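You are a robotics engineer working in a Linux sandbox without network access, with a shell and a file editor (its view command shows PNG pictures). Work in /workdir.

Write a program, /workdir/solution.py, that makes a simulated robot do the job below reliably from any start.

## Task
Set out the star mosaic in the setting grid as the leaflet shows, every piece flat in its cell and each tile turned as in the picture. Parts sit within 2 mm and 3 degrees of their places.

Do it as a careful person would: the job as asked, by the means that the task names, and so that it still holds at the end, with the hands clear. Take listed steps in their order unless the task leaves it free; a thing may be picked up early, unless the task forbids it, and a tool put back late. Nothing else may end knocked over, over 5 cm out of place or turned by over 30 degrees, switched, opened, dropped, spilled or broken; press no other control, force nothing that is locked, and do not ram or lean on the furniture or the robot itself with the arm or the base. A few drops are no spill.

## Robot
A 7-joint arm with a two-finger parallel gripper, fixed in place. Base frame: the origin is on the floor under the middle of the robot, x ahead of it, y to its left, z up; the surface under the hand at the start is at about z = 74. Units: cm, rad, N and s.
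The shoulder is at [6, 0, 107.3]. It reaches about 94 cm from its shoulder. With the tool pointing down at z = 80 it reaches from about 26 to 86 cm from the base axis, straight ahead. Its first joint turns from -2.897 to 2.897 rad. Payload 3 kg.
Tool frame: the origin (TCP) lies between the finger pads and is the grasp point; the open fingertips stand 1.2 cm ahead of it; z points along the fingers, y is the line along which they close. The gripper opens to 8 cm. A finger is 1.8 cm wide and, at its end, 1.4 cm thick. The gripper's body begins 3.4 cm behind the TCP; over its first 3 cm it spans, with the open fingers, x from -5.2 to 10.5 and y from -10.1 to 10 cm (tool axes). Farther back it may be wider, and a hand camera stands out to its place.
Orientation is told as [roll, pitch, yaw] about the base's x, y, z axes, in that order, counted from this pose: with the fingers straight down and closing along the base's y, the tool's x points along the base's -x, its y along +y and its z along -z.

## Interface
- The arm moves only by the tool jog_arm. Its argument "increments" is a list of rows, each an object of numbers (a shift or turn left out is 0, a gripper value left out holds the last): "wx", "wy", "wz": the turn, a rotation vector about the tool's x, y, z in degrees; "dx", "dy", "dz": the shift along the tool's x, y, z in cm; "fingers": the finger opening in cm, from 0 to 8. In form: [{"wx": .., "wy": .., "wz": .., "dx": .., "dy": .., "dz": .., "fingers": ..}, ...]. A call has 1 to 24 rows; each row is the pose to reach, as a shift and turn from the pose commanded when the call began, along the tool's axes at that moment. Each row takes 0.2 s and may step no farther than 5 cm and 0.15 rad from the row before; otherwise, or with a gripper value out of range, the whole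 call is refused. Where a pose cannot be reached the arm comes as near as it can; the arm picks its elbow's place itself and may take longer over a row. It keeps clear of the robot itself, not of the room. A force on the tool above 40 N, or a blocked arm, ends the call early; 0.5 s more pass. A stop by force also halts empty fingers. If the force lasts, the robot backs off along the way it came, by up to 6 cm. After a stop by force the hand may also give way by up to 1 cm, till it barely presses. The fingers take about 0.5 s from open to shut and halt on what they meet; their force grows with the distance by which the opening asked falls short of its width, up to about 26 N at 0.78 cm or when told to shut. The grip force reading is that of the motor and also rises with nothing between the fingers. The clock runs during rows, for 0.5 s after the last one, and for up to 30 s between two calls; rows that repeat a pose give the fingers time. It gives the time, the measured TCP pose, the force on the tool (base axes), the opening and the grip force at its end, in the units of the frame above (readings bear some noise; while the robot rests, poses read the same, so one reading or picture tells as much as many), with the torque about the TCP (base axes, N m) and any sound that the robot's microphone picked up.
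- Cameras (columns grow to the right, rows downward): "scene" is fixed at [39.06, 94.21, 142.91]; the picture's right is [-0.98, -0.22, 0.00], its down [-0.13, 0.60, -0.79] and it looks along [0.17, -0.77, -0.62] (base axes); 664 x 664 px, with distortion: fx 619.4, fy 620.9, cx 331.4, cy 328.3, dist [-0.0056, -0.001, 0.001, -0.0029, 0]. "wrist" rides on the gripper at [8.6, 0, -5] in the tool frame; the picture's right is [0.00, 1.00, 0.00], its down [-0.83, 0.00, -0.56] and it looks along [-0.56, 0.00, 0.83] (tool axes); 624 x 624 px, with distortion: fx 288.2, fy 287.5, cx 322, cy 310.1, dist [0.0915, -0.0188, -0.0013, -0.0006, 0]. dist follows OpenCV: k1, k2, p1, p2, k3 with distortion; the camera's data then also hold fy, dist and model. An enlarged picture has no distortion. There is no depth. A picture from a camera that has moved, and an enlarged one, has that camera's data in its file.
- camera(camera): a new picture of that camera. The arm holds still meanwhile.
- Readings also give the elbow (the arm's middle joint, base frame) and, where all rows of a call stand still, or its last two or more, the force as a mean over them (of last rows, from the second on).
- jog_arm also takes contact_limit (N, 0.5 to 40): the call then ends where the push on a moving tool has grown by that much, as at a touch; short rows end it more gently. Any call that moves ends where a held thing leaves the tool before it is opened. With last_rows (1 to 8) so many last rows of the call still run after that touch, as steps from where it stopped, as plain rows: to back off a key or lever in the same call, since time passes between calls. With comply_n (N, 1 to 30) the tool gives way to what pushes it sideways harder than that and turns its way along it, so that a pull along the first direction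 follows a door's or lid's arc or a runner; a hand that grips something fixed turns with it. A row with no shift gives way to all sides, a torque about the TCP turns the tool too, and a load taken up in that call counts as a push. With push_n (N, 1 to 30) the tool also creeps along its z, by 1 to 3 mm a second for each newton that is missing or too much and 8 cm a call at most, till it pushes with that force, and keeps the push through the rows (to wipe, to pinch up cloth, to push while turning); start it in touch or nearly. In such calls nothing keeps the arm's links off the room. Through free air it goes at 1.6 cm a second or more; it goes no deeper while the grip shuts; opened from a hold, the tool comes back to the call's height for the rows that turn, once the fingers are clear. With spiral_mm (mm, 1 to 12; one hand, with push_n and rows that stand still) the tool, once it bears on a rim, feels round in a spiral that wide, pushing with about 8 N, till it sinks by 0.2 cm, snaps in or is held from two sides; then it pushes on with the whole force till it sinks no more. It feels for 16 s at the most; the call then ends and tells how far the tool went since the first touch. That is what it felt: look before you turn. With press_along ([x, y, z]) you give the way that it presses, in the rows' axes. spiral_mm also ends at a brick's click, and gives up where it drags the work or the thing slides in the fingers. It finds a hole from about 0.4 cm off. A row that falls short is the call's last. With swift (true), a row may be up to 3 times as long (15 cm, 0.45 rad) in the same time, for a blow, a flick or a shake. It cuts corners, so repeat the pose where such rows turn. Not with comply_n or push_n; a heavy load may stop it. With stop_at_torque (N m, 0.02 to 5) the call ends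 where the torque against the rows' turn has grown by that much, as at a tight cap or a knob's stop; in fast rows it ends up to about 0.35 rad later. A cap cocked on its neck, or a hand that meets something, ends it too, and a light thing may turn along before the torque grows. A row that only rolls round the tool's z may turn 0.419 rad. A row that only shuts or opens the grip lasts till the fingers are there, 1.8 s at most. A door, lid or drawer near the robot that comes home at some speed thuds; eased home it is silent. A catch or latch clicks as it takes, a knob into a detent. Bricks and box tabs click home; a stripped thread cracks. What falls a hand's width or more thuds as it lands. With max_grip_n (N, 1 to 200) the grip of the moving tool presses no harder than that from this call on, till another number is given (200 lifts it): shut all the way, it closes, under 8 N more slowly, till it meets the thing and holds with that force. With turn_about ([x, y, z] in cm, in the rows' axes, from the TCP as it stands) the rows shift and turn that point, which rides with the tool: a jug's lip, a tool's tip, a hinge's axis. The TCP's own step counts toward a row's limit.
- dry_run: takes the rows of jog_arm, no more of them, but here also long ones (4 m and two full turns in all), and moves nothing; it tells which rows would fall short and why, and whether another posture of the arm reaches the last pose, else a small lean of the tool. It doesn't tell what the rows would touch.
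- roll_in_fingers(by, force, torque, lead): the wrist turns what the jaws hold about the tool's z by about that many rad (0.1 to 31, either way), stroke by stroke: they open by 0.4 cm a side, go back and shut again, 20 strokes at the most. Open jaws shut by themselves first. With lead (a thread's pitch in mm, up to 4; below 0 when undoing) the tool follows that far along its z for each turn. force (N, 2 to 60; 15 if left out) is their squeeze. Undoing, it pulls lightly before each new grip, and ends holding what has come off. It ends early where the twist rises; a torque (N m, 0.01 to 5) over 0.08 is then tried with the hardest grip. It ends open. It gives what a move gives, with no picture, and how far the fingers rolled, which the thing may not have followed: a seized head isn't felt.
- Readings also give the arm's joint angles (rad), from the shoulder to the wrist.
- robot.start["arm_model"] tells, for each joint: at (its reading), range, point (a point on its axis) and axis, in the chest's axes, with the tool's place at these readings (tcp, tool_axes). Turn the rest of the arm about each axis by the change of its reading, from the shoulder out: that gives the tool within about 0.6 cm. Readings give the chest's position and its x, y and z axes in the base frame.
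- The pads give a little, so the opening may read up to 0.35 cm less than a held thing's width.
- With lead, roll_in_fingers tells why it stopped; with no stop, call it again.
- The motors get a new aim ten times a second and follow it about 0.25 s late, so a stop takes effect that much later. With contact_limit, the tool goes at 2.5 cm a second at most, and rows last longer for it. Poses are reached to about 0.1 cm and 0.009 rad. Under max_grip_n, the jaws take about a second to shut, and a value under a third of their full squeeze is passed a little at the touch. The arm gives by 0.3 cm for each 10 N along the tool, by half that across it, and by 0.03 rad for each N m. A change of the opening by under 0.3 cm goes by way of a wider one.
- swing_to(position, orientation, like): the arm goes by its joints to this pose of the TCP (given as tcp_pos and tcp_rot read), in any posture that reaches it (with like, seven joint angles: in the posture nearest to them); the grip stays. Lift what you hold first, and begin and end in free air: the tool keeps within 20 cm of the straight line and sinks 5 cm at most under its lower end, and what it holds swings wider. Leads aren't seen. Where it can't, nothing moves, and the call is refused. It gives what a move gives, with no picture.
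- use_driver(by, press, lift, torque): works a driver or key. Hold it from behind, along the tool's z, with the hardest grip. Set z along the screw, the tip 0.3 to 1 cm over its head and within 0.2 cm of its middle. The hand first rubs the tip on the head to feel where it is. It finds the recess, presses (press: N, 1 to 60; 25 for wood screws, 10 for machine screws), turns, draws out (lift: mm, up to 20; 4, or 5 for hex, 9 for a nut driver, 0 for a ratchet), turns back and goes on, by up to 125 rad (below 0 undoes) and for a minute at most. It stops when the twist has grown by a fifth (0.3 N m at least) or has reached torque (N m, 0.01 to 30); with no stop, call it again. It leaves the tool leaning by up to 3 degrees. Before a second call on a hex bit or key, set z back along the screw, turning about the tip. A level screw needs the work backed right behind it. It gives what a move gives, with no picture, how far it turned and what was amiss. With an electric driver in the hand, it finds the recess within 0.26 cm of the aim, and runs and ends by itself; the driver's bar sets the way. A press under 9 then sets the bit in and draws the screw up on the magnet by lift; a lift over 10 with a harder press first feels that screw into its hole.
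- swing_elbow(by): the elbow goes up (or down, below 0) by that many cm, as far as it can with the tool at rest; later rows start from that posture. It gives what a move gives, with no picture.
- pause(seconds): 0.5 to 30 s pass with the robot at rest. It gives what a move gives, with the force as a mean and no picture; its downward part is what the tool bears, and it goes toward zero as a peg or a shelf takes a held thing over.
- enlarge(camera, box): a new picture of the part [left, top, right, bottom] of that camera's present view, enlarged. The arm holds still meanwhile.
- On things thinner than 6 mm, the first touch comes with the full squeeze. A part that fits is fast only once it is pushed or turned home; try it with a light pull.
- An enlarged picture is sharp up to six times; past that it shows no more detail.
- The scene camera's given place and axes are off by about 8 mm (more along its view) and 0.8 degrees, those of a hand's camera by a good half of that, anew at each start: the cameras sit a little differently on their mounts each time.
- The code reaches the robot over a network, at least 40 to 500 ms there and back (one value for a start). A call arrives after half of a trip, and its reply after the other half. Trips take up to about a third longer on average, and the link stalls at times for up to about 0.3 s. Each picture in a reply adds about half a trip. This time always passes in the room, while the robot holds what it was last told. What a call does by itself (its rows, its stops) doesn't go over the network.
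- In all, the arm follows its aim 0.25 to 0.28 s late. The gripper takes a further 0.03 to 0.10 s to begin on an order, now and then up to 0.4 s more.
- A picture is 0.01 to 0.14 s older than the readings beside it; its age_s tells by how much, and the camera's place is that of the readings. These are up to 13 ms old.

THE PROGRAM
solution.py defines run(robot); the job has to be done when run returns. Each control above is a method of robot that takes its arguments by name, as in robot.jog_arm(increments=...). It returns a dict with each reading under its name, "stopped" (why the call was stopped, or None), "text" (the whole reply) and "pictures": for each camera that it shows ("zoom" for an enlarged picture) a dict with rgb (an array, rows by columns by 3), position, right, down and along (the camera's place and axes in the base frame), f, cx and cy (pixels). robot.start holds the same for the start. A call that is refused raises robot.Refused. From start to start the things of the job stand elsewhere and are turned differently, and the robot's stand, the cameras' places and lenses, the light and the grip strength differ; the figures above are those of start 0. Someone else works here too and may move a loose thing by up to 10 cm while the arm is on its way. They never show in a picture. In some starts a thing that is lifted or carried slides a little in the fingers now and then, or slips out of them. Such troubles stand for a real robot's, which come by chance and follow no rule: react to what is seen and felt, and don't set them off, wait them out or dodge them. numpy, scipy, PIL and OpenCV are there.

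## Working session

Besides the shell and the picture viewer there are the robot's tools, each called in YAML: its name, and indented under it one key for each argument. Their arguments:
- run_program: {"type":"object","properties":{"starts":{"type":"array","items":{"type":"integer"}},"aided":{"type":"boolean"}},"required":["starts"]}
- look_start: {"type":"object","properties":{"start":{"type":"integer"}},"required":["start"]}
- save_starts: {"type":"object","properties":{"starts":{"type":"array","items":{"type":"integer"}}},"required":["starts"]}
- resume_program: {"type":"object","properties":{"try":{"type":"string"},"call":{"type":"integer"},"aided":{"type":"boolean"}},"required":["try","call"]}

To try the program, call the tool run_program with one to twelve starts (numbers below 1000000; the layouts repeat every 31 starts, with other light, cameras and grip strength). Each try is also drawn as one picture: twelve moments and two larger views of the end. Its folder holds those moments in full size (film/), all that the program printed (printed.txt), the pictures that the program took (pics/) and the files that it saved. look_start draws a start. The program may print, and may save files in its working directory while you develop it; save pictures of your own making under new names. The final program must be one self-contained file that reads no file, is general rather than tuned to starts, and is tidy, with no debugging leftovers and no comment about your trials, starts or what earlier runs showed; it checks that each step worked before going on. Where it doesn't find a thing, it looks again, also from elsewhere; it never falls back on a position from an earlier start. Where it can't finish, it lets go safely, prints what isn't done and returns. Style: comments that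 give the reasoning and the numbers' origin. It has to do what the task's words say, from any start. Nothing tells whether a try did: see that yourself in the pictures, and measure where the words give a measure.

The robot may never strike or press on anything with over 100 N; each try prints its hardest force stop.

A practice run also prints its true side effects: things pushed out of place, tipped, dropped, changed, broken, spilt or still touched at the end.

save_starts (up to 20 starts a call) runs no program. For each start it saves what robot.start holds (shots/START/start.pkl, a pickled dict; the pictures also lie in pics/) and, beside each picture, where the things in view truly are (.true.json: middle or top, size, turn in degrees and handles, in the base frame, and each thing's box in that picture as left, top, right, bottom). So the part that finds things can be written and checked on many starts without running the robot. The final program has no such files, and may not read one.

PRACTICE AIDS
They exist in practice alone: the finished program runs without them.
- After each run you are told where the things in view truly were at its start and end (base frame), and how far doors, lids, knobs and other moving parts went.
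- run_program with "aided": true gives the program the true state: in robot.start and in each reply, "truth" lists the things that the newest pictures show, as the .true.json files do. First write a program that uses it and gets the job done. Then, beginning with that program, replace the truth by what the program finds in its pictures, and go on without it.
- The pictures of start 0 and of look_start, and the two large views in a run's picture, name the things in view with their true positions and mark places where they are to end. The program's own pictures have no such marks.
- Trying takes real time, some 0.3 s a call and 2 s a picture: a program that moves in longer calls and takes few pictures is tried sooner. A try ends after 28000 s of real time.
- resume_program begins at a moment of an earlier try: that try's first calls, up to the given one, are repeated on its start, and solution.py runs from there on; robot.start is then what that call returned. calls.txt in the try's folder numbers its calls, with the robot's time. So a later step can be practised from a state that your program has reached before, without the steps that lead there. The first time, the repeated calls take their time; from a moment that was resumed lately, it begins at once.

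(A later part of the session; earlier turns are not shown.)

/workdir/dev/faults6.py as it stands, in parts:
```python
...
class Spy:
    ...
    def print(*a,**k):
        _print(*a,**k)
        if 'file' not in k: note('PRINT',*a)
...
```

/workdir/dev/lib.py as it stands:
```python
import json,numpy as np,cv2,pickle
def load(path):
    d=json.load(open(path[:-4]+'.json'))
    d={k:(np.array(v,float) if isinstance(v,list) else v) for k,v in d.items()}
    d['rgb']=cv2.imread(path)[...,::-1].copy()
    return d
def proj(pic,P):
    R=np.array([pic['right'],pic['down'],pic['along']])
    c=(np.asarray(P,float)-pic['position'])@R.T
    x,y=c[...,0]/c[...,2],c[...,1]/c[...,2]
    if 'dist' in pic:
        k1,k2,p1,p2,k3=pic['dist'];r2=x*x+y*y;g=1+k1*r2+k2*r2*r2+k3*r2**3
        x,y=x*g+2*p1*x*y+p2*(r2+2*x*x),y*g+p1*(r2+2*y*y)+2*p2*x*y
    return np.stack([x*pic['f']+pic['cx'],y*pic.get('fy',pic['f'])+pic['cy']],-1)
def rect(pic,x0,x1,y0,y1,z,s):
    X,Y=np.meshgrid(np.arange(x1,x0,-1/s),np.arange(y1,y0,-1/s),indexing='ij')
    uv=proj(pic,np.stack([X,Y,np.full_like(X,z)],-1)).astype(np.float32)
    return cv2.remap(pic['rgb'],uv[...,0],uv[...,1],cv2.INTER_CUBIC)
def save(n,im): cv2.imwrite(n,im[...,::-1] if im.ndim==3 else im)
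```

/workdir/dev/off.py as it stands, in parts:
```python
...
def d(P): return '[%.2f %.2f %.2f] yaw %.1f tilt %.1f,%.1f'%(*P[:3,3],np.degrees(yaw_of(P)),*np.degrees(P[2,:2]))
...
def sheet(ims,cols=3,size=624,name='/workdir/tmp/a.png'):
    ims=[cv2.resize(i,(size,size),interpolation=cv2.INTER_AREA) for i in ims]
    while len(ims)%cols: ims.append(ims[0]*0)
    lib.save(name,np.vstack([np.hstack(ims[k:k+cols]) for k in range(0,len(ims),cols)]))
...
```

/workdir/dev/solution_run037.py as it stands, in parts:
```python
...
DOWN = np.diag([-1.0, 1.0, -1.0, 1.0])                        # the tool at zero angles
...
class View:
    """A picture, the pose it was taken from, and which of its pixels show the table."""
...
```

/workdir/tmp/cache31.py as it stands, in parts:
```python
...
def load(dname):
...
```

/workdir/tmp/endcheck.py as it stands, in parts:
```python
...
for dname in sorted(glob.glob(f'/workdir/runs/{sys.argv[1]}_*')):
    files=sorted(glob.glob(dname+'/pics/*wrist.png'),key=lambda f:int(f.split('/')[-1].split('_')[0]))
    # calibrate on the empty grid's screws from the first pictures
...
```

```bash
cd /workdir && sed -n 1480,1971p solution.py | head -c 29800
```

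```text
        self.survey(lambda: len(self.bench.loose) >= len(self.slots))
        self.bench.mark_spots()

    def locate_card(self, grid, first_view):
        table = raised(grid, 0.2 - PLATE)
        more = (self.look_from(grid, viewpoint) for viewpoint in CARD_VIEWS)
        for view in itertools.chain([first_view], more):
            card = find_card(view, table)
            if card:
                return raised(card[0], -0.2), card[1]
        raise Setback("the leaflet was not found")

    def survey(self, enough):
        """Looks over the table, and the grid too, till enough is found."""
        for viewpoint in (*SEARCH_VIEWS, *OVERVIEWS[1:], *GRID_VIEWS):
            if enough():
                break
            view = self.look_from(self.bench.grid, viewpoint)
            self.bench.scan_table(view, on_grid=viewpoint in GRID_VIEWS)

    def search(self, kind):
        """Looks for a missing piece all over the table. A strip may have to be felt for."""
        self.follow_hints(kind)
        self.survey(lambda: not self.bench.misses(kind))
        self.follow_hints(kind)
        for slot in self.slots:
            if slot.kind == kind == "strip" and self.bench.misses(kind):
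                self.attempt(slot.name, self.seat, slot)
        self.search_under(kind)

    def follow_hints(self, kind):
        """Looks closely at what may be a fallen strip, and lifts it or else drags it free."""
        bench = self.bench
        for hint, step in itertools.product(distinct(bench.hints), (self.feel_for, self.drag_free)):
            # Nothing is moved by more than 10, so a band farther out is the table's edge.
            explained = (bench.off_spots(hint.pose) > 12
                         or any(overlap(hint, piece) for piece in bench.loose_of(kind)))
            if hint.kind == kind and bench.misses(kind) and not explained:
                bench.hints = []
                self.look_at(hint, self.planner.lookout(hint))
                fresh = [find for find in bench.hints if overlap(find, hint)]
                if fresh and bench.misses(kind):
                    self.attempt("a fallen strip", step, fresh[0])

    def search_under(self, kind):
        """Looks for a piece under the others, unless a loose one of its kind is known."""
        bench = self.bench
        others = sorted(bench.loose, key=lambda piece: piece.score)
        while bench.misses(kind) and not bench.loose_of(kind):
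            if not others:
                raise Trouble(f"no loose {kind} was found")
            # Only a close look tells that a piece lies on something, which may be the missing one.
            piece = others.pop(0)
            for seen in self.look_at(piece, self.planner.lookout(piece)):
                if not bench.lies_flat(seen) and not bench.over_grid(seen.points(), 0).any():
                    under = flat((*seen.pose[:2, 3], bench.table + THICK), yaw_of(seen.pose))
                    bench.loose.append(Piece(kind, under))

    # ---- moving

    def travel(self, target, fingers=None):
        """Goes through free air to a pose and comes to rest there."""
        points, step = np.vstack([BODY, fingertips(self.arm.gap), fingertips(fingers or 0)]), 4.5
        if self.carried:
            points, step = np.vstack([points, Piece(self.carried.kind, self.held).points(2.0)]), 2.5
        poses = (self.planner.route(target, points, step) if self.planner
                 else self.arm.glide(self.arm.aim, target, step))
        self.arm.follow(poses + [target] * 2, fingers)
        self.arm.take_bearings()

    def rise_to(self, height):
        self.arm.move(raised(self.arm.aim, max(0.0, height - self.arm.aim[2, 3])), 1.5)

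    def touch(self, tool, above, below):
        """The TCP's height where the fingertips meet something near a pose, or None."""
        self.arm.move(raised(tool, above), fingers=PRESS_GAP)
        return self.arm.tool[2, 3] if self.arm.feel(raised(tool, -below)) else None

    # ---- handling a piece

    def slide(self, plan):
        piece = plan.piece
        height = self.touch(plan.tool, 1.0, 0.5)
        # A piece that is felt too high time and again leans on something, and is dragged off it.
        if height is None or abs(height - plan.tool[2, 3]) > 0.4 and piece.failures < 2:
            raise Setback("the piece is not felt where it was seen")
        self.arm.drag((plan.goal - piece.pose)[:3, 3])
        piece.pose = plan.goal
        self.arm.move(raised(self.arm.aim, HOVER))
        self.arm.take_bearings()

    def pick(self, plan):
        arm, piece = self.arm, plan.piece
        arm.move(raised(plan.tool, 1.3), fingers=plan.gap)
        target = plan.tool
        for _ in range(3):
            if arm.feel(target, 4.0) and arm.tool[2, 3] > plan.tool[2, 3] + 0.25:
                raise Setback("a finger met something beside the piece")
            error = arm.tool[:3, 3] - plan.tool[:3, 3]
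            if abs(error[2]) < 0.12 and np.hypot(*error[:2]) < 0.25:
                break
            target = pose(-error) @ arm.aim
        arm.set_fingers(0)
        standing = piece.kind == "strip" and abs(arm.gap - THICK) < 0.25
        if abs(arm.gap - width_of(piece)) > 0.35 and not standing:
            arm.set_fingers(plan.gap)
            raise Setback("the fingers did not close on the piece's width")
        # A strip stands because it has rolled off the tiles, so its top faces away from them.
        self.topple = standing * np.copysign(1, (inverse(arm.aim) @ self.bench.grid)[1, 3])
        # The fingers centre the piece between them; along them it stays where it lay.
        error = (inverse(plan.tool) @ arm.tool)[:3, 3] * (1, 0, 1)
        self.carried, self.held = piece, pose(-error) @ inverse(plan.tool) @ piece.pose
        self.bench.loose.remove(piece)
        self.held = self.held @ pose((0, 0, standing * (THICK - width_of(piece))))
        # The piece is carried just clear of all others: what slips has not far to fall.
        lowest = Piece(piece.kind, arm.aim @ self.held).points()[:, 2].min()
        arm.move(raised(arm.aim, max(self.bench.grid[2, 3] + THICK + 1.3 - lowest, 1.5)), 1.0)
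        if standing:
            raise Setback("the strip stands on its narrow side")

    def held_width(self):
        return THICK if self.topple else width_of(self.carried)

    def let_go(self, play):
        """Opens by play more than the piece's width. Returns the piece where it was let go."""
        gap, piece, self.carried = self.held_width() + play, self.carried, None
        piece.pose = self.arm.tool @ self.held
        # Fingertips that rest on a neighbour could catch on its edge as they open.
        self.arm.follow([raised(self.arm.aim, 0.06)])
        self.arm.set_fingers(gap)
        return piece

    def has_slipped(self):
        return self.arm.gap < self.held_width() - 0.4

    def check_grip(self):
        """Measures how the piece sits in the fingers, for it may have slid."""
        view, kind = self.look(), self.carried.kind
        expected = view.tool @ self.held
        level = fit_piece(view, kind, expected, LYING, (0.3, 0.15, 0.1))
        shift, turn, _ = misfit(level.pose, expected, kind)
        if level.score > 0.6 and shift < 0.18 and turn < 0.04:
            # Both the look before the grasp and this one are good to about 0.06.
            self.held = inverse(view.tool) @ part_way(expected, level.pose, 0.5)
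            return
        slides = (pose((shift, 0, drop), (0, turn, 0)) for shift in (0, -0.7, 0.7)
                  for drop in (0, 0.25) for turn in (0, -0.15, 0.15))
        fit = max((fit_piece(view, kind, view.tool @ slide @ self.held, FREE) for slide in slides),
                  key=lambda fit: fit.score)
        sunk = fit_piece(view, kind, raised(expected, -0.2), SUNK)
        # One picture tells depth poorly, so the free fit has to be clearly the best.
        fit = ranked([(-level.score, level), (-sunk.score, sunk), (0.12 - fit.score, fit)])[0]
        # Glare may wash out a piece that the fingers still feel; the check in its cell tells then.
        if fit.score > 0.6:
            self.held = inverse(view.tool) @ fit.pose
        elif self.has_slipped():
            raise Setback("the piece is not in the fingers as expected")

    def lower_into(self, goal):
        """Lowers the carried piece till it stands between the ribs of its cell."""
        arm, kind = self.arm, self.carried.kind
        self.travel(raised(goal, THICK + 1.3) @ inverse(self.held))
        lag = np.zeros(3)
        for _ in range(4):
            self.check_grip()
            target = goal @ inverse(self.held)
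            if tilt_of(target) > 0.2:
                raise Setback("the piece has turned in the fingers")
            arm.move(pose(-lag) @ raised(target, THICK + 0.4), 1.0)
            # The fingertips stay 0.2 above the ribs, on whose sharp tops the force jumps.
            arm.feel(pose(-lag) @ raised(target, PINCHES[0] + RIB - THICK + 0.2))
            if self.has_slipped():
                raise Setback("the piece has slipped")
            offset = inverse(goal) @ arm.tool @ self.held
            worst = np.abs(offset[:2, 3]) + abs(yaw_of(offset)) * np.array(HALF[kind][::-1])
            if offset[2, 3] < RIB + 0.35 and worst.max() < 0.15:
                return
            lag = (arm.tool - arm.aim)[:3, 3] * (0.7, 0.7, 0)
            arm.move(raised(arm.aim, THICK + 0.4 - offset[2, 3]), 1.0)
        if offset[2, 3] > RIB + 0.45:
            raise Setback("the piece does not go down into its cell")
        arm.feel(raised(arm.aim, -THICK - 0.5))

    def put_down(self, goal):
        tool = goal @ inverse(self.held)
        self.travel(raised(tool, PLATE + THICK + 1.3))
        self.arm.move(raised(tool, 1.4), 1.0)
        self.arm.feel(raised(tool, -0.4))
        self.bench.loose.append(self.let_go(1.2))
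        if self.topple:
            # A finger crosses its 0.6 of the play and takes the top along its arc, till it tips.
            self.arm.feel(raised(self.arm.aim, 0.5) @ pose((0, self.topple * 1.7, 0)), 5.0)
        self.arm.move(raised(self.arm.aim, HOVER))

    def is_covered(self, plan):
        """Feels above a strip that shows poorly: it may stand, or a second one lie along it."""
        piece, upper = plan.piece, raised(plan.tool, PINCHES[0] + THICK)
        unsure = piece.kind == "strip" and piece.score < 0.8 and self.bench.lies_flat(piece)
        return unsure and self.touch(upper, 0.9, 0.4) is not None

    def feel_for(self, hint):
        """Feels how high a strip lies that has just been seen roughly, and takes it away."""
        planner, eye = self.planner, self.arm.tool @ STATED_MOUNT @ self.mount
        depth = hint.pose[2, 3] - self.bench.surface(hint.pose[:3, 3], 0) - 0.3
        tools = [grasp_pose(hint, quarter, 0, depth) for quarter in quarters_of(hint)]
        tools = ranked((planner.way_cost(self.arm.aim, tool), tool) for tool in tools
                       if np.isfinite(planner.hand_cost(tool)))
        if not tools:
            return
        self.travel(raised(tools[0], HOVER), PRESS_GAP)
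        height = self.touch(tools[0], 3.5, 0)
        if height:
            # The middle of what was seen lies 0.5 (lying) to 0.9 (standing) under the top.
            self.lift_off(Piece("strip", raised(slid_to(hint.pose, eye, height - TIP - 0.7), 0.7)))

    def drag_free(self, hint):
        """Drags a strip off the grid's edge, mostly along its length lest it roll over."""
        # Leaning or standing there, its top is about 1.9 high.
        piece = Piece("strip", raised(hint.pose, 0.5), failures=2)
        away = -np.copysign(1.5, (inverse(piece.pose) @ self.bench.grid)[1, 3])
        plan = self.planner.slide([(piece, piece.pose @ pose((way, away, 0))) for way in (-3, 3)])
        if plan:
            self.travel(raised(plan.tool, HOVER), plan.gap)
            self.slide(plan)

    def lift_off(self, piece):
        """Carries away a piece that has been felt rather than seen."""
        self.rise_to(piece.pose[2, 3] + HOVER)
        plan = self.planner.carry([piece])
        if not plan:
            raise Setback("a piece that was felt cannot be gripped")
        # Above its neighbours the fingers can open wide. As they shut they draw it straight.
        wide = width_of(piece) + 3.2
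        if self.bench.room([plan.tool], fingertips(wide), 0.3)[0] > 0.04:
            plan = plan._replace(gap=wide)
        self.travel(raised(plan.tool, HOVER), plan.gap)
        self.bench.loose.append(piece)
        self.pick(plan)
        self.put_down(plan.goal)

    def press_on(self, where, level):
        """Presses on the middle of a piece. Returns the height of its top, unless below level."""
        tool = upright(raised(where, TIP)[:3, 3], yaw_of(self.arm.aim @ DOWN))
        self.arm.move(raised(tool, 2.0), fingers=PRESS_GAP)
        height = self.touch(tool, 0.9, where[2, 3] - level + 0.8)
        return None if height is None or height - TIP < level - 0.3 else height - TIP

    def nudge(self, where, goal):
        """Slides the piece under the fingertips to its goal, then round a small circle there.

        Sunk by 0.15 the arm presses with 5 N more, and no longer once the piece has dropped.
        """
        way, turn = (goal - where)[:3, 3] * (1, 1, 0), wrap(4 * yaw_of(inverse(where) @ goal)) / 4
        pressing = raised(self.arm.aim, -0.15)
        slid = upright(pressing[:3, 3] + way, yaw_of(pressing @ DOWN) + turn)
        line = self.arm.glide(pressing, slid, 0.15, 0.02, eased=False)
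        angles = np.arctan2(way[1], way[0]) + np.linspace(0, 2 * np.pi, 13)
        circle = [pose(0.35 * level_way(angle)) @ slid for angle in angles]
        self.arm.follow([pressing] + line + circle)

    def seat(self, slot, piece=None):
        """Checks a piece by sight and by touch, and slides it home if it rides on a rib."""
        level = slot.pose[2, 3]
        for turn in range(4):
            if turn or not piece:
                piece = Piece(slot.kind, slot.pose, doubts=turn % 2)
            self.rise_to(piece.pose[2, 3] + 2.5)
            self.travel(self.planner.lookout(piece), 8)
            view = self.look()
            fit = find_at_cell(view, slot, piece.pose)
            if not fit:
                raise Setback("the piece is not seen at its cell")
            height = self.press_on(fit.pose, level)
            supposed = self.bench.pieces_at(fit.pose[:3, 3], 0.3)
            if not height:
                self.bench.forget(supposed)
                raise Setback("the piece is not felt at its cell")
            # With one edge on a rib its middle would be 0.25 higher. Far off the cell's middle
            # the fingertips may have felt a neighbour instead.
            offset = (inverse(slot.pose) @ fit.pose)[:2, 3]
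            if abs(height - level) < 0.12 and np.all(abs(offset) < 0.4 * np.array(HALF[slot.kind])):
                self.bench.seated[slot.name] = Piece(slot.kind, slot.pose)
                self.rise_to(level + HOVER)
                return
            top = raised(fit.pose, height - fit.pose[2, 3])
            askew = slot.kind == "strip" and find_askew(view, top)
            if height > level + 0.7 * THICK and (turn or askew):
                self.bench.forget(supposed)
                self.lift_off(askew or Piece(slot.kind, top))
                continue
            felt = fit_riding(view, slot, fit.pose, height)
            self.nudge((felt if felt.score > 0.45 else fit).pose, slot.pose)
            self.rise_to(level + HOVER)
        raise Setback("the piece does not settle into its cell")

    # ---- the steps

    def choose(self, slot):
        """The pieces that come in question for a slot, and the next plan if there is one."""
        bench = self.bench
        near = bench.pieces_at(Piece(slot.kind, slot.pose).points(1.0), 2.0)
        in_way = [piece for piece in near if bench.over_grid(piece.points(1.0), 0).any()]
        pieces = in_way or bench.loose_of(slot.kind)
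        if not pieces:
            raise Setback(f"no loose {slot.kind} is known")
        fitting = [piece for piece in pieces if piece.kind == slot.kind and len(in_way) < 2]
        return pieces, self.planner.direct(fitting, slot) or self.planner.fetch(pieces)

    def approach(self, slot):
        """Brings the hand over a piece for this slot. The plan rests on a fresh, close look."""
        bench, planner = self.bench, self.planner
        seen, checked = [], set()
        for looks in range(12):
            pieces, plan = self.choose(slot)
            # With no plan, a piece may have been moved or been seen where there is none.
            unchecked = [piece for piece in bench.loose
                         if piece not in checked and (piece in pieces or piece.score < 0.8)]
            if not plan and not unchecked:
                for piece in pieces:
                    piece.failures += 1
                raise Setback(f"no {pieces[0].kind} can be gripped")
            piece = plan.piece if plan else unchecked[0]
            # A tile that is to be set is measured from right above its grasp, as it is later
            # in the fingers. Any close look will do for moving a piece that lies flat.
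            to_set = plan and plan.deed == "set"
            from_hover = to_set and piece.kind != "strip" and not piece.doubts
            lookout = raised(plan.tool, HOVER) if from_hover else planner.lookout(piece)
            there = planner.way_cost(self.arm.aim, lookout) < 0.15
            fresh = piece in seen and (there or not to_set and bench.lies_flat(piece))
            if plan and (fresh or looks > 4 and piece in checked):
                if not (there and from_hover):
                    self.travel(raised(plan.tool, HOVER), plan.gap)
                return plan
            seen = self.look_at(piece, lookout)
            checked.update(seen)
        raise Setback("no piece stays where it was seen")

    def advance(self, slot):
        """Takes one step towards filling a slot."""
        bench = self.bench
        for piece in bench.loose:
            if same_piece(piece, slot, 3) and piece.failures % 4 < 2:
                # It has come to lie on its own cell. Sliding it home and lifting it take turns.
                piece.failures += 1
                self.seat(slot, piece)
                bench.forget([piece])
                return
        plan = self.approach(slot)
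        plan.piece.failures += 1
        if plan.deed == "slide":
            self.slide(plan)
        elif self.is_covered(plan):
            self.lift_off(Piece(plan.piece.kind, raised(plan.piece.pose, THICK)))
        elif plan.deed == "carry":
            self.pick(plan)
            self.put_down(plan.goal)
        else:
            self.pick(plan)
            self.set_in(slot, plan.goal)

    def set_in(self, slot, goal):
        try:
            self.lower_into(goal)
            self.let_go(0.6)
            self.seat(slot)
        except Setback:
            if apart(self.arm.aim, slot.pose) < 6:
                # A piece may lie in the cell all the same, and there it hardly shows.
                self.bench.loose.append(Piece(slot.kind, slot.pose, failures=1, doubts=1))
            raise

    def fill(self, slot):
        upset, self.bench.hints = False, []
        for _ in range(ATTEMPTS):
            try:
                if upset:
                    self.recover()
                    # A lost piece is looked for at once: unseen, it may lie in the others' way.
                    self.search(slot.kind)
                    upset = False
                if slot.name not in self.bench.seated:
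                    self.straighten_arm()
                    self.advance(slot)
            except Setback as setback:
                print(f"{slot.name}: {setback}")
                upset = True
            if slot.name in self.bench.seated:
                return
        raise Trouble(f"{slot.name} did not succeed")

    def attempt(self, name, step, subject):
        """Takes a step that may well fail. Returns whether it worked."""
        try:
            step(subject)
            return True
        except Setback as setback:
            print(f"{name}: {setback}")
            self.recover()
            return False

    def straighten_arm(self):
        if self.arm.is_twisted():
            rest = self.bench.grid @ upright(REST[:3], REST[3])
            self.travel(rest)
            self.arm.unwind(rest)

    def recover(self):
        """Frees the hand after a setback and looks at what lies under it."""
        arm, bench = self.arm, self.bench
        where = arm.aim[:3, 3]
        arm.follow([arm.aim])
        if self.carried and not self.has_slipped():
            self.set_aside()
        elif self.carried and arm.gap > PRESS_GAP:
            self.let_go(0.6)   # lifted by the edge that is still caught, it would turn over
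        self.carried = None
        self.rise_to(bench.table + 9)
        spot = flat((*where[:2], bench.table + 10))
        # From the near side the camera looks ahead, past the fingers.
        back = 3 + max(0, 3 - arm.spare_reach(spot @ DOWN))
        view = self.look_from(flat(spot[:3, 3], arm.bearing(spot)), (-back, 0, 0, next(self.sides)))
        bench.scan(view, where, 20, on_grid=bench.over_grid(where, 12))

    def set_aside(self):
        """Lays the carried piece on the table if there is a way, else on what is under it."""
        arm, piece = self.arm, self.carried
        self.rise_to(self.bench.grid[2, 3] + 2 * THICK + 2.5)
        piece.pose = arm.aim @ self.held
        goal = next(self.planner.goals(piece, arm.aim), None)
        if goal is None:
            arm.feel(raised(arm.aim, -6))
            self.bench.loose.append(self.let_go(0.8))
        else:
            self.put_down(goal)

    def doubtful_slots(self):
        """The slots in which no view of the whole grid shows the right piece."""
        def shows(view, slot):
            if slot.kind == "strip":
                return looks_black(view, slot.pose)
            fit = fit_piece(view, slot.kind, slot.pose, LYING, (0.3, 0.15, 0.1))
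            return fit.score > 0.5 and same_piece(fit, slot, 0.2)

        slots = self.slots
        for viewpoint in GRID_VIEWS:
            if slots:
                view = self.look_from(self.bench.grid, viewpoint)
                slots = [slot for slot in slots if not shows(view, slot)]
        return slots

    def work(self):
        for attempts_left in (2, 1, 0):
            try:
                self.set_up()
                break
            except Setback as setback:
                if not attempts_left:
                    raise
                print(f"Setting up anew: {setback}")
                self.rise_to(TABLE + 15)
        for _ in range(3):
            for slot in self.slots:
                if slot.name not in self.bench.seated:
                    self.fill(slot)
            for slot in self.doubtful_slots():
                if not self.attempt(slot.name, self.seat, slot):
                    del self.bench.seated[slot.name]
            if len(self.bench.seated) == len(self.slots):
                return
        raise Trouble("not all pieces stay in their cells")

    def withdraw(self):
        """Lays down whatever is still held and takes the hand clear."""
        if self.carried:
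            self.set_aside()
        self.rise_to(TABLE + 9)
        if self.bench:
            self.travel(self.bench.grid @ upright(REST[:3], REST[3]), fingers=8)


def run(robot):
    job = Job(robot)
    try:
        job.work()
        print("The mosaic is set out.")
    except Exception as trouble:   # whatever ends the work, the hand still has to let go safely
        left = [slot.name for slot in job.slots if slot.name not in job.bench.seated]
        print(f"Not done ({trouble!r}):", "; ".join(left) or "the whole mosaic")
    try:
        job.withdraw()
    except Setback as setback:
        print(f"The hand did not withdraw: {setback}")
```

```bash
cd /workdir && cat runs/037_start237/calls.txt | awk '{printf "%s:%s:%s ", $1,$2,substr($4,1,3)}' | fold -w 4000 | head -c 9000; echo; ls runs/037_start237/pics | grep png | wc -l; ls runs/037_start237/pics | head -8; cat runs/037_start237/pics/$(ls runs/037_start237/pics | grep json | sed -n 5p)
```

```text
1:3.2:jog 2:3.3:cam 3:5.1:jog 4:5.2:cam 5:8.5:jog 6:8.6:cam 7:13.7:jog 8:13.7:cam 9:17.8:jog 10:17.9:cam 11:23.4:jog 12:26.0:jog 13:26.1:cam 14:30.1:jog 15:30.2:cam 16:36.4:jog 17:39.0:jog 18:40.0:jog 19:45.4:jog 20:46.6:jog 21:48.3:jog 22:49.5:jog 23:52.6:jog 24:53.8:jog 25:59.2:jog 26:62.0:jog 27:62.1:cam 28:66.6:jog 29:66.7:cam 30:71.2:jog 31:71.2:cam 32:74.9:jog 33:75.0:cam 34:83.0:jog 35:84.4:jog 36:84.5:cam 37:88.5:jog 38:88.6:cam 39:91.6:jog 40:91.7:cam 41:93.4:jog 42:96.6:jog 43:97.8:jog 44:99.6:jog 45:102.1:jog 46:103.0:jog 47:104.7:jog 48:106.7:jog 49:106.8:cam 50:108.9:jog 51:109.0:cam 52:110.7:jog 53:113.9:jog 54:115.6:jog 55:117.2:jog 56:122.5:jog 57:122.6:cam 58:123.6:jog 59:126.6:jog 60:127.5:jog 61:128.7:jog 62:129.7:jog 63:131.1:jog 64:131.2:cam 65:132.8:jog 66:133.7:jog 67:136.9:jog 68:138.5:jog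 69:143.7:jog 70:143.8:cam 71:145.6:jog 72:148.8:jog 73:150.0:jog 74:151.6:jog 75:157.0:jog 76:157.1:cam 77:158.2:jog 78:161.2:jog 79:162.0:jog 80:163.0:jog 81:164.0:jog 82:165.4:jog 83:165.5:cam 84:166.6:jog 85:167.4:jog 86:170.6:jog 87:172.2:jog 88:173.8:dry 89:177.2:jog 90:177.2:cam 91:179.1:dry 92:182.8:jog 93:184.2:jog 94:187.1:jog 95:192.5:jog 96:194.1:jog 97:197.8:jog 98:197.9:cam 99:199.7:jog 100:202.9:jog 101:203.9:jog 102:205.7:jog 103:207.3:jog 104:212.4:jog 105:213.2:jog 106:214.9:jog 107:216.3:jog 108:216.4:cam 109:218.3:jog 110:219.7:jog 111:219.8:cam 112:221.0:jog 113:221.8:jog 114:224.7:jog 115:229.6:jog 116:231.2:jog 117:231.9:jog 118:236.4:jog 119:236.5:cam 120:238.0:jog 121:238.8:jog 122:241.8:jog 123:243.4:jog 124:245.1:dry 125:247.8:jog 126:247.8:cam 127:249.9:dry 128:251.2:jog 129:252.6:jog 130:255.8:jog 131:257.5:jog 132:259.1:jog 133:262.3:jog 134:263.5:jog 135:267.2:jog 136:268.0:jog 137:269.2:jog 138:270.9:jog 139:272.4:dry 140:275.0:jog 141:275.1:cam 142:277.2:dry 143:279.0:jog 144:280.4:jog 145:283.7:jog 146:286.1:jog 147:287.7:jog 148:289.5:jog 149:289.6:cam 150:291.4:jog 151:294.6:jog 152:295.8:jog 153:297.0:jog 154:298.6:jog 155:304.0:jog 156:307.0:jog 157:307.1:cam 158:308.2:jog 159:310.8:jog 160:311.6:jog 161:312.8:jog 162:313.8:jog 163:315.2:jog 164:315.3:cam 165:316.4:jog 166:317.2:jog 167:320.3:jog 168:321.9:jog 169:325.1:jog 170:325.2:cam 171:327.0:jog 172:330.2:jog 173:331.9:jog 174:333.5:jog 175:337.5:jog 176:337.6:cam 177:338.7:jog 178:341.7:jog 179:342.6:jog 180:343.8:jog 181:344.8:jog 182:346.2:jog 183:346.3:cam 184:347.4:jog 185:348.2:jog 186:351.4:jog 187:353.0:jog 188:355.8:jog 189:356.0:cam 190:357.8:jog 191:361.0:jog 192:362.2:jog 193:363.8:jog 194:368.0:jog 195:368.1:cam 196:369.2:jog 197:372.2:jog 198:373.0:jog 199:374.2:jog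 200:375.2:jog 201:376.7:jog 202:376.8:cam 203:378.3:jog 204:379.1:jog 205:382.5:jog 206:384.1:jog 207:387.1:jog 208:387.2:cam 209:389.0:jog 210:392.2:jog 211:393.9:jog 212:395.5:jog 213:399.5:jog 214:399.6:cam 215:400.7:jog 216:403.7:jog 217:404.5:jog 218:405.7:jog 219:406.7:jog 220:408.1:jog 221:408.2:cam 222:409.3:jog 223:410.1:jog 224:413.2:jog 225:414.8:jog 226:417.3:jog 227:417.4:cam 228:419.2:jog 229:422.4:jog 230:424.2:jog 231:425.8:jog 232:430.6:jog 233:430.7:cam 234:431.9:jog 235:434.9:jog 236:435.6:jog 237:436.9:jog 238:437.9:jog 239:439.3:jog 240:439.4:cam 241:440.6:jog 242:441.4:jog 243:444.7:jog 244:446.3:jog 245:448.7:jog 246:448.8:cam 247:450.6:jog 248:453.8:jog 249:454.8:jog 250:456.0:jog 251:457.6:jog 252:461.8:jog 253:461.9:cam 254:463.0:jog 255:465.9:jog 256:466.7:jog 257:467.9:jog 258:468.9:jog 259:470.4:jog 260:470.5:cam 261:472.1:jog 262:472.9:jog 263:476.0:jog 264:477.6:jog 265:481.1:jog 266:481.2:cam 267:482.9:jog 268:486.2:jog 269:487.4:jog 270:489.0:jog 271:492.6:jog 272:492.7:cam 273:493.8:jog 274:496.3:jog 275:497.1:jog 276:498.7:jog 277:499.7:jog 278:501.1:jog 279:501.2:cam 280:502.3:jog 281:503.1:jog 282:506.3:jog 283:507.9:jog 284:511.2:jog 285:511.3:cam 286:513.0:jog 287:516.2:jog 288:517.2:jog 289:519.0:jog 290:520.6:jog 291:525.6:jog 292:525.7:cam 293:526.8:jog 294:529.8:jog 295:530.6:jog 296:531.8:jog 297:532.8:jog 
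298:534.3:jog 299:534.4:cam 300:536.0:jog 301:536.8:jog 302:539.7:jog 303:541.3:jog 304:544.7:jog 305:544.8:cam 306:546.4:jog 307:549.6:jog 308:550.8:jog 309:552.5:jog 310:554.3:jog 311:559.7:jog 312:563.9:jog 313:564.0:cam 314:565.1:jog 315:568.2:jog 316:569.0:jog 317:569.9:jog 318:570.7:jog 319:572.7:jog 320:574.6:jog 321:574.6:cam 322:576.5:jog 323:578.3:jog 324:578.4:cam 325:579.5:jog 326:580.3:jog 327:583.8:jog 328:585.4:jog 329:587.5:jog 330:587.6:cam 331:589.3:jog 332:592.5:jog 333:593.8:jog 334:595.4:jog 335:599.8:jog 336:599.9:cam 337:601.0:jog 338:603.4:jog 339:604.2:jog 340:605.4:jog 341:606.4:jog 342:607.8:jog 343:607.9:cam 344:609.5:jog 345:610.4:jog 346:613.4:jog 347:615.0:jog 348:618.2:jog 349:618.3:cam 350:620.0:jog 351:623.2:jog 352:624.9:jog 353:626.5:jog 354:629.8:jog 355:629.8:cam 356:630.9:jog 357:633.6:jog 358:634.4:jog 359:635.6:jog 360:636.6:jog 361:638.1:jog 362:638.2:cam 363:639.2:jog 364:640.0:jog 365:643.2:jog 366:644.8:jog 367:647.3:jog 368:647.4:cam 369:649.0:jog 370:652.2:jog 371:653.4:jog 372:655.0:jog 373:660.5:jog 374:660.6:cam 375:661.7:jog 376:664.3:jog 377:665.1:jog 378:666.3:jog 379:667.3:jog 380:669.0:jog 381:669.1:cam 382:670.2:jog 383:671.2:jog 384:674.2:jog 385:675.8:jog 386:677.1:dry 387:680.7:jog 388:680.8:cam 389:682.4:dry 390:685.4:jog 391:686.8:jog 392:690.2:jog 393:694.2:jog 394:695.8:jog 395:700.1:jog 396:700.2:cam 397:701.9:jog 398:705.1:jog 399:707.0:jog 400:708.6:jog 401:711.9:jog 402:712.7:jog 403:714.3:jog 404:718.4:jog 405:718.5:cam 406:723.6:jog 407:723.7:cam 408:725.8:jog 409:729.0:jog 410:730.2:jog 411:731.8:jog 412:735.8:jog 413:735.9:cam 414:737.0:jog 415:739.9:jog 416:740.7:jog 417:741.7:jog 418:742.7:jog 419:744.1:jog 420:744.2:cam 421:745.3:jog 422:746.3:jog 423:749.3:jog 424:750.9:jog 425:754.4:jog 426:754.5:cam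 427:759.8:jog 428:761.2:jog 429:764.4:jog 430:765.6:jog 431:767.2:jog 432:772.6:jog 433:774.0:jog 434:774.1:cam 435:775.2:jog 436:778.3:jog 437:779.1:jog 438:780.3:jog 439:781.3:jog 440:785.8:jog 441:785.9:cam 442:787.9:jog 443:788.7:jog 444:792.0:jog 445:793.6:jog 446:798.4:jog 447:798.5:cam 448:803.2:jog 449:804.6:jog 450:807.8:jog 451:809.0:jog 452:810.6:jog 453:816.0:jog 454:819.0:jog 455:819.1:cam 456:820.2:jog 457:823.3:jog 458:824.1:jog 459:825.4:jog 460:826.4:jog 461:830.8:jog 462:830.9:cam 463:832.4:jog 464:833.2:jog 465:836.5:jog 466:838.1:jog 467:841.1:dry 468:843.7:jog 469:843.8:cam 470:847.2:dry 471:848.8:jog 472:850.2:jog 473:853.5:jog 474:856.9:jog 475:858.5:jog 476:860.2:jog 477:860.3:cam 478:865.3:jog 479:866.7:jog 480:869.9:jog 481:871.1:jog 482:872.7:jog 483:878.1:jog 484:878.9:jog 485:879.0:cam 486:880.1:jog 487:882.6:jog 488:883.5:jog 489:884.7:jog 490:885.7:jog 491:890.1:jog 492:890.2:cam 493:891.7:jog 494:892.5:jog 495:895.5:jog 496:897.1:jog 497:898.6:dry 498:903.0:jog 499:903.1:cam 500:904.7:dry 501:906.7:jog 502:908.1:jog 503:911.4:jog 504:915.8:jog 505:917.4:jog 506:919.5:jog 507:919.6:cam 508:924.3:jog 509:925.7:jog 510:928.9:jog 511:930.1:jog 512:931.3:jog 513:932.9:jog 514:936.5:jog 515:937.4:jog 516:939.0:jog 517:942.6:jog 518:942.7:cam 519:945.2:jog 520:945.4:cam 521:950.1:jog 522:951.5:jog 523:954.7:jog 524:955.9:jog 525:957.5:jog 526:962.9:jog 527:964.3:jog 528:964.4:cam 529:965.5:jog 530:968.4:jog 531:969.4:jog 532:969.5:cam 533:970.4:jog 534:973.4:jog 535:974.2:jog 536:975.6:jog 537:976.6:jog 538:981.0:jog 539:981.2:cam 540:982.7:jog 541:983.5:jog 542:986.5:jog 543:988.1:jog 544:992.5:jog 545:992.6:cam 546:997.3:jog 547:997.4:cam 548:1003.0:jog 549:1005.4:jog 550:1005.5:cam 551:1006.4:jog 552:1010.2:jog 
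93
000_scene.json
000_scene.png
000_wrist.json
000_wrist.png
002_wrist.json
002_wrist.png
005_wrist.json
005_wrist.png
{"position": [46.7, 39.7, 109.0], "right": [0.0001, 1.0, 0.0011], "down": [0.8268, -0.0006, 0.5625], "along": [0.5625, 0.0009, -0.8268], "f": 288.2, "cx": 322.0, "cy": 310.1, "fy": 287.5, "dist": [0.0915, -0.0188, -0.0013, -0.0006, 0], "model": "radial", "age_s": 0.106}
```

```bash
cd /workdir && cat dev/off.py; sed -n 1318,1480p solution.py
```

```text
import sys,glob,pickle,time,json;sys.path.insert(0,'/workdir/dev')
import lib,sol
from sol import *
np.set_printoptions(precision=3,suppress=True,linewidth=200)
def d(P): return '[%.2f %.2f %.2f] yaw %.1f tilt %.1f,%.1f'%(*P[:3,3],np.degrees(yaw_of(P)),*np.degrees(P[2,:2]))
def tpieces(tr):
    th=tr['things'] if isinstance(tr,dict) else tr
    out=[]
    for t in th:
        k=t['name'].split()[0].replace('border','strip')
        if k in HALF:
            p=Piece(k,flat(np.add(t['centre'],(0,0,.5)),np.radians(t['yaw'])+np.pi));p.tilt=t.get('tilt',0);out.append(p)
    return out
class Run:
    def __init__(s,name):
        s.dir=glob.glob(f'/workdir/runs/{name}*')[0]
        s.log=pickle.load(open(s.dir+'/log.pkl','rb'))
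        s.files=sorted(glob.glob(s.dir+'/pics/*.png'),key=lambda f:(int(f.split('/')[-1].split('_')[0]),f))[2:]
        s.gap={e[1]:e[2] for e in s.log if e[0]=='look'}
        cams=[e for e in s.log if e[0]=='call' and e[1]=='camera']
        s.truth={i+1:tpieces(e[3].get('truth') or []) for i,e in enumerate(cams)}
        su=[e for e in s.log if e[0]=='setup']
        if su: _,s.mount,s.balance,s.grid,s.card,s.half=su[0]
    def recal(s):
        views=[s.view(n) for n in range(2,9)]
        for rad in (0.5,0.35):
            sights=[(v,k,p) for v,view in enumerate(views) for k,pt in enumerate(screw_points(s.grid)) if (p:=find_screw(view,pt,rad)) is not None]
            s.mount,s.grid,e=calibrate(views,sights,s.grid,s.grid[2,3])
            views=[s.view(n) for n in range(2,9)]
        return e
    def bench(s): return Bench(s.grid,s.card,s.half)
    def view(s,n):
        v=View(lib.load(s.files[n-1]),s.gap.get(n));v.correct(s.mount,s.balance);v.hide(s.bench().card_points());return v
def show(v,pieces=()):
    im=np.clip(v.rgb,0,255).astype(np.uint8).copy();im[v.clear==0]//=2
    for q in pieces:
        pts=edges(q.kind,(inverse(q.pose)@v.camera)[:3,3])[0]
        for p in v.project(place_points(q.pose,pts)): cv2.circle(im,(int(p[0]*8),int(p[1]*8)),6,(0,255,0),-1,16,3)
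    return im
def sheet(ims,cols=3,size=624,name='/workdir/tmp/a.png'):
    ims=[cv2.resize(i,(size,size),interpolation=cv2.INTER_AREA) for i in ims]
    while len(ims)%cols: ims.append(ims[0]*0)
    lib.save(name,np.vstack([np.hstack(ims[k:k+cols]) for k in range(0,len(ims),cols)]))
class FakeRobot:
    class Refused(Exception): pass
    def __init__(s): s.start=pickle.load(open('/workdir/shots/0/start.pkl','rb'))
    def dry_run(s,**k): return {'text':'ok'}
def plot(b,arm,extra=(),pts=(),title=''):
    S=6;im=np.full((75*S,110*S,3),235,np.uint8)
    px=lambda P:np.int32(np.c_[(65-np.asarray(P)[:,1])*S,(105-np.asarray(P)[:,0])*S])
    def quad(P,a,c): return place_points(P,[(a,c,0),(-a,c,0),(-a,-c,0),(a,-c,0)])
    cv2.fillPoly(im,[px(quad(b.grid,13.1,13.1))],(170,170,170))
    cv2.fillPoly(im,[px(quad(b.card@pose((6.5,0,0)),6.5,b.card_half))],(255,255,255))
    col={'sun':(230,160,0),'point':(40,60,200),'diamond':(200,60,40),'strip':(0,0,0)}
    for p in b.loose+list(b.seated.values()): cv2.fillPoly(im,[px(quad(p.pose,*HALF[p.kind]))],col[p.kind])
    for p in extra: cv2.polylines(im,[px(quad(p.pose,*HALF[p.kind]))],True,(0,160,0),2)
    for r in (84.6,):
        a=np.linspace(-1,1,50);cv2.polylines(im,[px(np.c_[r*np.cos(a),r*np.sin(a)])],False,(255,0,255),1)
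    for P in pts:
        for q in px(P): cv2.circle(im,tuple(map(int,q)),1,(0,130,130),-1)
    cv2.putText(im,title,(5,20),0,0.6,(0,0,0),1)
    return im
def layout(n):
    tr=distinct([p for f in glob.glob(f'/workdir/shots/{n}/pics/*.true.json') for p in tpieces(json.load(open(f)))])
    b=Bench(flat((68.2,10.05,74.8)),flat((87.2,10.5,74.0)),21.4);b.loose=tr
    for p in tr:p.score=1
    return b
def runbench(name):
    r=Run(name);b=r.bench()
    L=[l.split() for l in open(r.dir+'/trace.txt')];i=[k for k,l in enumerate(L) if 'mount' in l][0]
    for l in L[i+1:]:
        if l[2] not in HALF: break
        b.loose.append(Piece(l[2],flat([float(x.strip('[]')) for x in l[4:7]],np.radians(float(l[8]))),1))
    return b
def tile(ims,cols,name='/workdir/tmp/a.png'):
    while len(ims)%cols: ims.append(ims[0]*0)
    lib.save(name,np.vstack([np.hstack(ims[k:k+cols]) for k in range(0,len(ims),cols)]))
                      and any(piece in first for _, first in goals.values())]
        return None

    def slide(self, moves, corners=(None,)):
        """The best plan that slides one of these pieces to its goal, or None.

        Fingertips that press on its top take a piece along, however the hand is turned,
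        and a hand that leans outwards reaches 10 cm farther than an upright one.
        """
        # Flat fingertips may jerk as they drag, so they always press with an edge. Beyond a lean
        # of 0.8 the arm's wrist would come within 3 cm of the pieces.
        leans, asides = np.arange(0.2, 0.81, 0.1), (0, -0.3, 0.3, -0.6, 0.6)
        turns, plans = np.arange(-1.6, 3.3, 0.4), []
        choices = itertools.product(moves, corners, leans, asides, turns)
        for (piece, goal), corner, lean, aside, turn in choices:
            bearing = self.arm.bearing(piece.pose)
            tool = pressing_pose(piece, bearing + aside, lean, bearing + turn, corner)
            plan = Plan("slide", piece, tool, PRESS_GAP, goal)
            cost = (2 * self.way_cost(self.arm.aim, tool) + 3 * lean + abs(aside)
                    + 2 * max(0, 1.5 - self.arm.spare_reach(tool))
                    + piece.failures * (3 + np.sin(2 * turn + 2 * piece.failures)))
            for station in (tool, tool_at_goal(plan), raised(tool, HOVER)):
                cost += self.hand_cost(station) if np.isfinite(cost) else 0
            if np.isfinite(cost):
                plans.append((cost, plan))
        return self.first_passable(ranked(plans), 0)

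    def route(self, end, points, step):
        """Poses to end that keep points of the tool clear, drawing back or up if need be."""
        start, routes = self.arm.aim, []
        needed = min(0.8, *self.bench.room([start, end], points, 0.5)) - 0.05
        for back, up in ((0, 0), (0, 1.2), (3, 0), (7, 0), (7, 2), (12, 2), (12, 6), (18, 12)):
            shift = pose(-back * self.bench.grid[:3, 0] + (0, 0, up))
            stations = [start, shift @ start, shift @ end, end] if back or up else [start, end]
            poses = [p for a, b in zip(stations, stations[1:]) for p in self.arm.glide(a, b, step)]
            room = self.bench.room(poses, points, 0.5).min()
            if room >= needed:
                return poses
            routes.append((-room, poses))
        return ranked(routes)[0]


# ---------------------------------------------------------------- the job

# Viewpoints in the grid's frame: x, y, height and yaw of the upright tool.
OVERVIEWS = ((-1, 0, 29, 0), (-13, 30, 29, 0), (-13, -30, 29, 0))
SCREW_VIEWS = ((-3, 5, 18, -1.4), (3, -4, 19, 1.57), (2, -3, 18, 2.9))
CLOSE_VIEWS = tuple((-RIM, RIM, 4, yaw) for yaw in (3.0, 1.5, 0.0, -1.2))
CARD_VIEWS = ((3, 2, 32, 0), (1, -6, 30, 0), (1, 8, 30, 0))
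GRID_VIEWS = ((-5, 0, 14, 0), (0, -5, 14, 1.57), (0, 5, 14, -1.3), (3, 0, 16, 3.0))
SEARCH_VIEWS = ((-4, 36, 22, 1.2), (-22, 22, 22, 0.5), (-24, 0, 22, 0), (-22, -22, 22, -0.5),
                (-4, -36, 22, -1.2), (0, -20, 24, 2.4), (0, 22, 24, 3.0))
REST = (-16, 0, 28, 0)

ATTEMPTS = 24   # for one slot, fetching from afar included


class Job:
    def __init__(self, robot):
        self.robot, self.arm = robot, Arm(robot)
        self.mount, self.balance = np.eye(4), np.ones(3)
        self.bench = self.planner = None
        self.slots = []
        self.carried, self.held = None, None   # the piece in the fingers and its pose in the tool
        self.topple = 0   # for a strip held on its narrow side: which way to tip it, along y
        # What one look after a setback misses, the next may show from another side.
        self.sides = itertools.cycle((0, 1.5, -1.3))

    # ---- looking

    def look(self):
        picture = self.robot.camera(camera="wrist")["pictures"]["wrist"]
        return self.prepare(View(picture, self.arm.gap))

    def prepare(self, view):
        """Applies what is known of the camera, and masks the hand and the leaflet."""
        view.correct(self.mount, self.balance)
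        if self.bench:
            view.hide(self.bench.card_points())
        return view

    def look_from(self, frame, viewpoint):
        self.travel(frame @ upright(viewpoint[:3], viewpoint[3]), fingers=8)
        return self.look()

    def look_at(self, piece, lookout):
        """Looks at a loose piece from close by. Returns the pieces that were seen there."""
        self.travel(lookout, 8)
        # Doubts and failures tell only if the look does not renew the piece.
        piece.doubts += 1
        on_grid = self.bench.over_grid(piece.points(), 0).any()
        seen = self.bench.scan(self.look(), piece.pose[:3, 3], 16, on_grid)
        piece.failures += 1
        return seen

    # ---- getting ready

    def locate_grid(self):
        """The grid's rough pose, its x pointing away from the robot."""
        floor = TABLE + PLATE
        pictures = self.robot.start["pictures"]
        views = [View(pictures["scene"]), self.prepare(View(pictures["wrist"], self.arm.gap))]
        bearings, yaws = [0.0, 0.8, -0.8, 1.6, -1.6], np.radians(np.arange(-44, 46, 2))
        while True:
            finds = (find_grid(view, flat((35, 0, floor)), (65, 95), yaws) for view in views)
            score, grid = max(finds, key=lambda find: find[0])
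            if score > 0.35:
                off = yaw_of(grid) - self.arm.bearing(grid)
                return grid @ flat((0, 0, 0), -np.pi / 2 * np.round(off / (np.pi / 2)))
            if not bearings:
                raise Trouble("the setting grid was not found")
            views = [self.look_from(flat((0, 0, floor), bearings.pop(0)), (55, 0, 32, 0)),
                     View(self.robot.camera(camera="scene")["pictures"]["scene"])]

    def feel_floor(self, grid):
        """The grid's pose at the height felt in two of its cells."""
        heights = []
        for cell, above in (((-PITCH / 2, PITCH / 2), 2.2), ((PITCH / 2, -PITCH / 2), 0.9)):
            tool = grid @ upright((*cell, TIP), 0)
            self.travel(raised(tool, 4), PRESS_GAP)
            heights.append(self.touch(tool, above, 2.5))
            self.arm.move(raised(self.arm.aim, 4))
            if heights[-1] is None:
                raise Setback("the grid was not felt where it was seen")
            grid = raised(grid, heights[-1] - tool[2, 3])
        if np.ptp(heights) > 0.12:
            raise Setback("two cells were felt at different heights")
        return raised(grid, np.mean(heights) - heights[-1])

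    def set_up(self):
        """Calibrates the hand camera, feels the grid's height and finds the leaflet."""
        def refind(view, heights, span):
            yaws = np.radians(np.arange(-span, span + 0.1))
            finds = (find_grid(view, raised(grid, height), 20, yaws) for height in heights)
            return max(finds, key=lambda find: find[0])[1]

        grid = self.locate_grid()
        grid = refind(self.look_from(grid, (-6, 0, 26, 0)), np.arange(-3.6, 4, 0.6), 4)
        views = [self.look_from(grid, viewpoint) for viewpoint in (*OVERVIEWS, *SCREW_VIEWS)]
        # Till the mount is known, each view shows the grid a little elsewhere.
        grids = [raised(refind(view, np.arange(-1.2, 1.3, 0.6), 2), -0.3) for view in views]
        mount, grid, _ = calibrate(views, sight_screws(views, grids, 0.7), grid)
        grey = np.median(Map(views[0], grid, 2 * PITCH, 2).rgb, (0, 1))
        self.balance = self.balance * GREY / grey

        # Raising the grid by some height and the camera on its mount alike changes no view.
        felt = self.feel_floor(grid)
        lowered = pose((0, 0, grid[2, 3] - felt[2, 3]))
        self.mount = inverse(STATED_MOUNT) @ lowered @ STATED_MOUNT @ mount
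        # A screw seen from all sides, right under the fingers, fixes where it matters most.
        views += [self.look_from(felt, viewpoint) for viewpoint in CLOSE_VIEWS]
        sights = sight_screws([self.prepare(view) for view in views], [felt] * len(views), 0.4)
        self.mount, grid, errors = calibrate(views, sights, felt, felt[2, 3])
        if np.sum(errors < 0.8) < max(10, 0.6 * len(errors)):
            raise Setback("the hand camera could not be calibrated on the grid's screws")

        views = [self.prepare(view) for view in views]
        self.bench = Bench(grid, *self.locate_card(grid, views[0]))
        self.planner = Planner(self.arm, self.bench, STATED_MOUNT @ self.mount)
        self.slots = mosaic(grid)
        for view in views[:len(OVERVIEWS)]:
            self.bench.scan_table(self.prepare(view))
        self.survey(lambda: len(self.bench.loose) >= len(self.slots))
```

```bash
cd /workdir && cat > tmp/v237.py <<'E'
import sys;sys.path.insert(0,'/workdir/dev')
from off import *
dn='/workdir/runs/037_start237'
files=sorted(glob.glob(dn+'/pics/*wrist.png'),key=lambda f:int(f.split('/')[-1].split('_')[0]))[1:]
cams=[int(l.split()[0]) for l in open(dn+'/calls.txt') if 'camera' in l]
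print(len(files),len(cams))
ims=[]
for c in (305,313,321,324):
    f=files[cams.index(c)];v=View(lib.load(f));print(c,f,d(v.tool@DOWN));ims.append(v.raw.copy())
sheet(ims,2,560)
E
python tmp/v237.py
```

```text
91 91
305 /workdir/runs/037_start237/pics/348_wrist.png [45.56 -11.52 80.78] yaw 119.4 tilt 0.0,0.1
313 /workdir/runs/037_start237/pics/356_wrist.png [65.64 1.82 79.18] yaw -90.0 tilt -0.1,-0.0
321 /workdir/runs/037_start237/pics/365_wrist.png [62.78 2.04 84.02] yaw -72.4 tilt -0.1,0.2
324 /workdir/runs/037_start237/pics/368_wrist.png [65.79 2.19 81.29] yaw -89.5 tilt 0.0,-0.2
```

View /workdir/tmp/a.png

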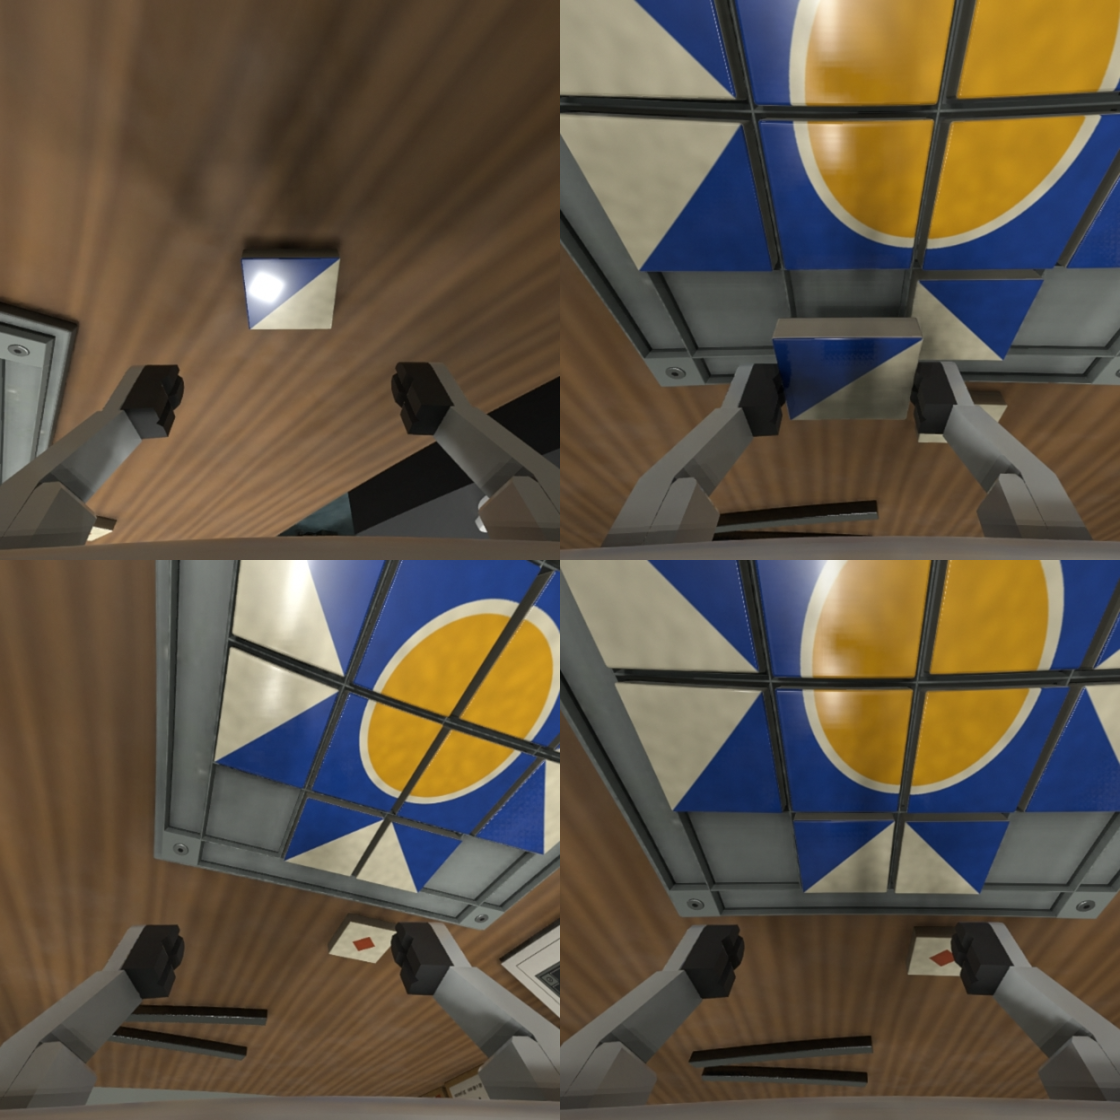

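```bash
cd /workdir && cat > solution.py <<'E'
def show(n, r):
    print(n, r["tcp_pos"], r["tcp_rot"], r["wrist_force"], r["torque"], r["finger_gap"], r["grip_force"], r["stopped"])
def run(robot):
    show("start", robot.start)
    print(robot.start["text"][:600])
    show("raise", robot.jog_arm(increments=[{"dz": -0.06}]))
    show("open", robot.jog_arm(increments=[{"fingers": 5.4}, {}]))
    show("rest", robot.jog_arm(increments=[{}, {}]))
E
```

```text
(no output)
```

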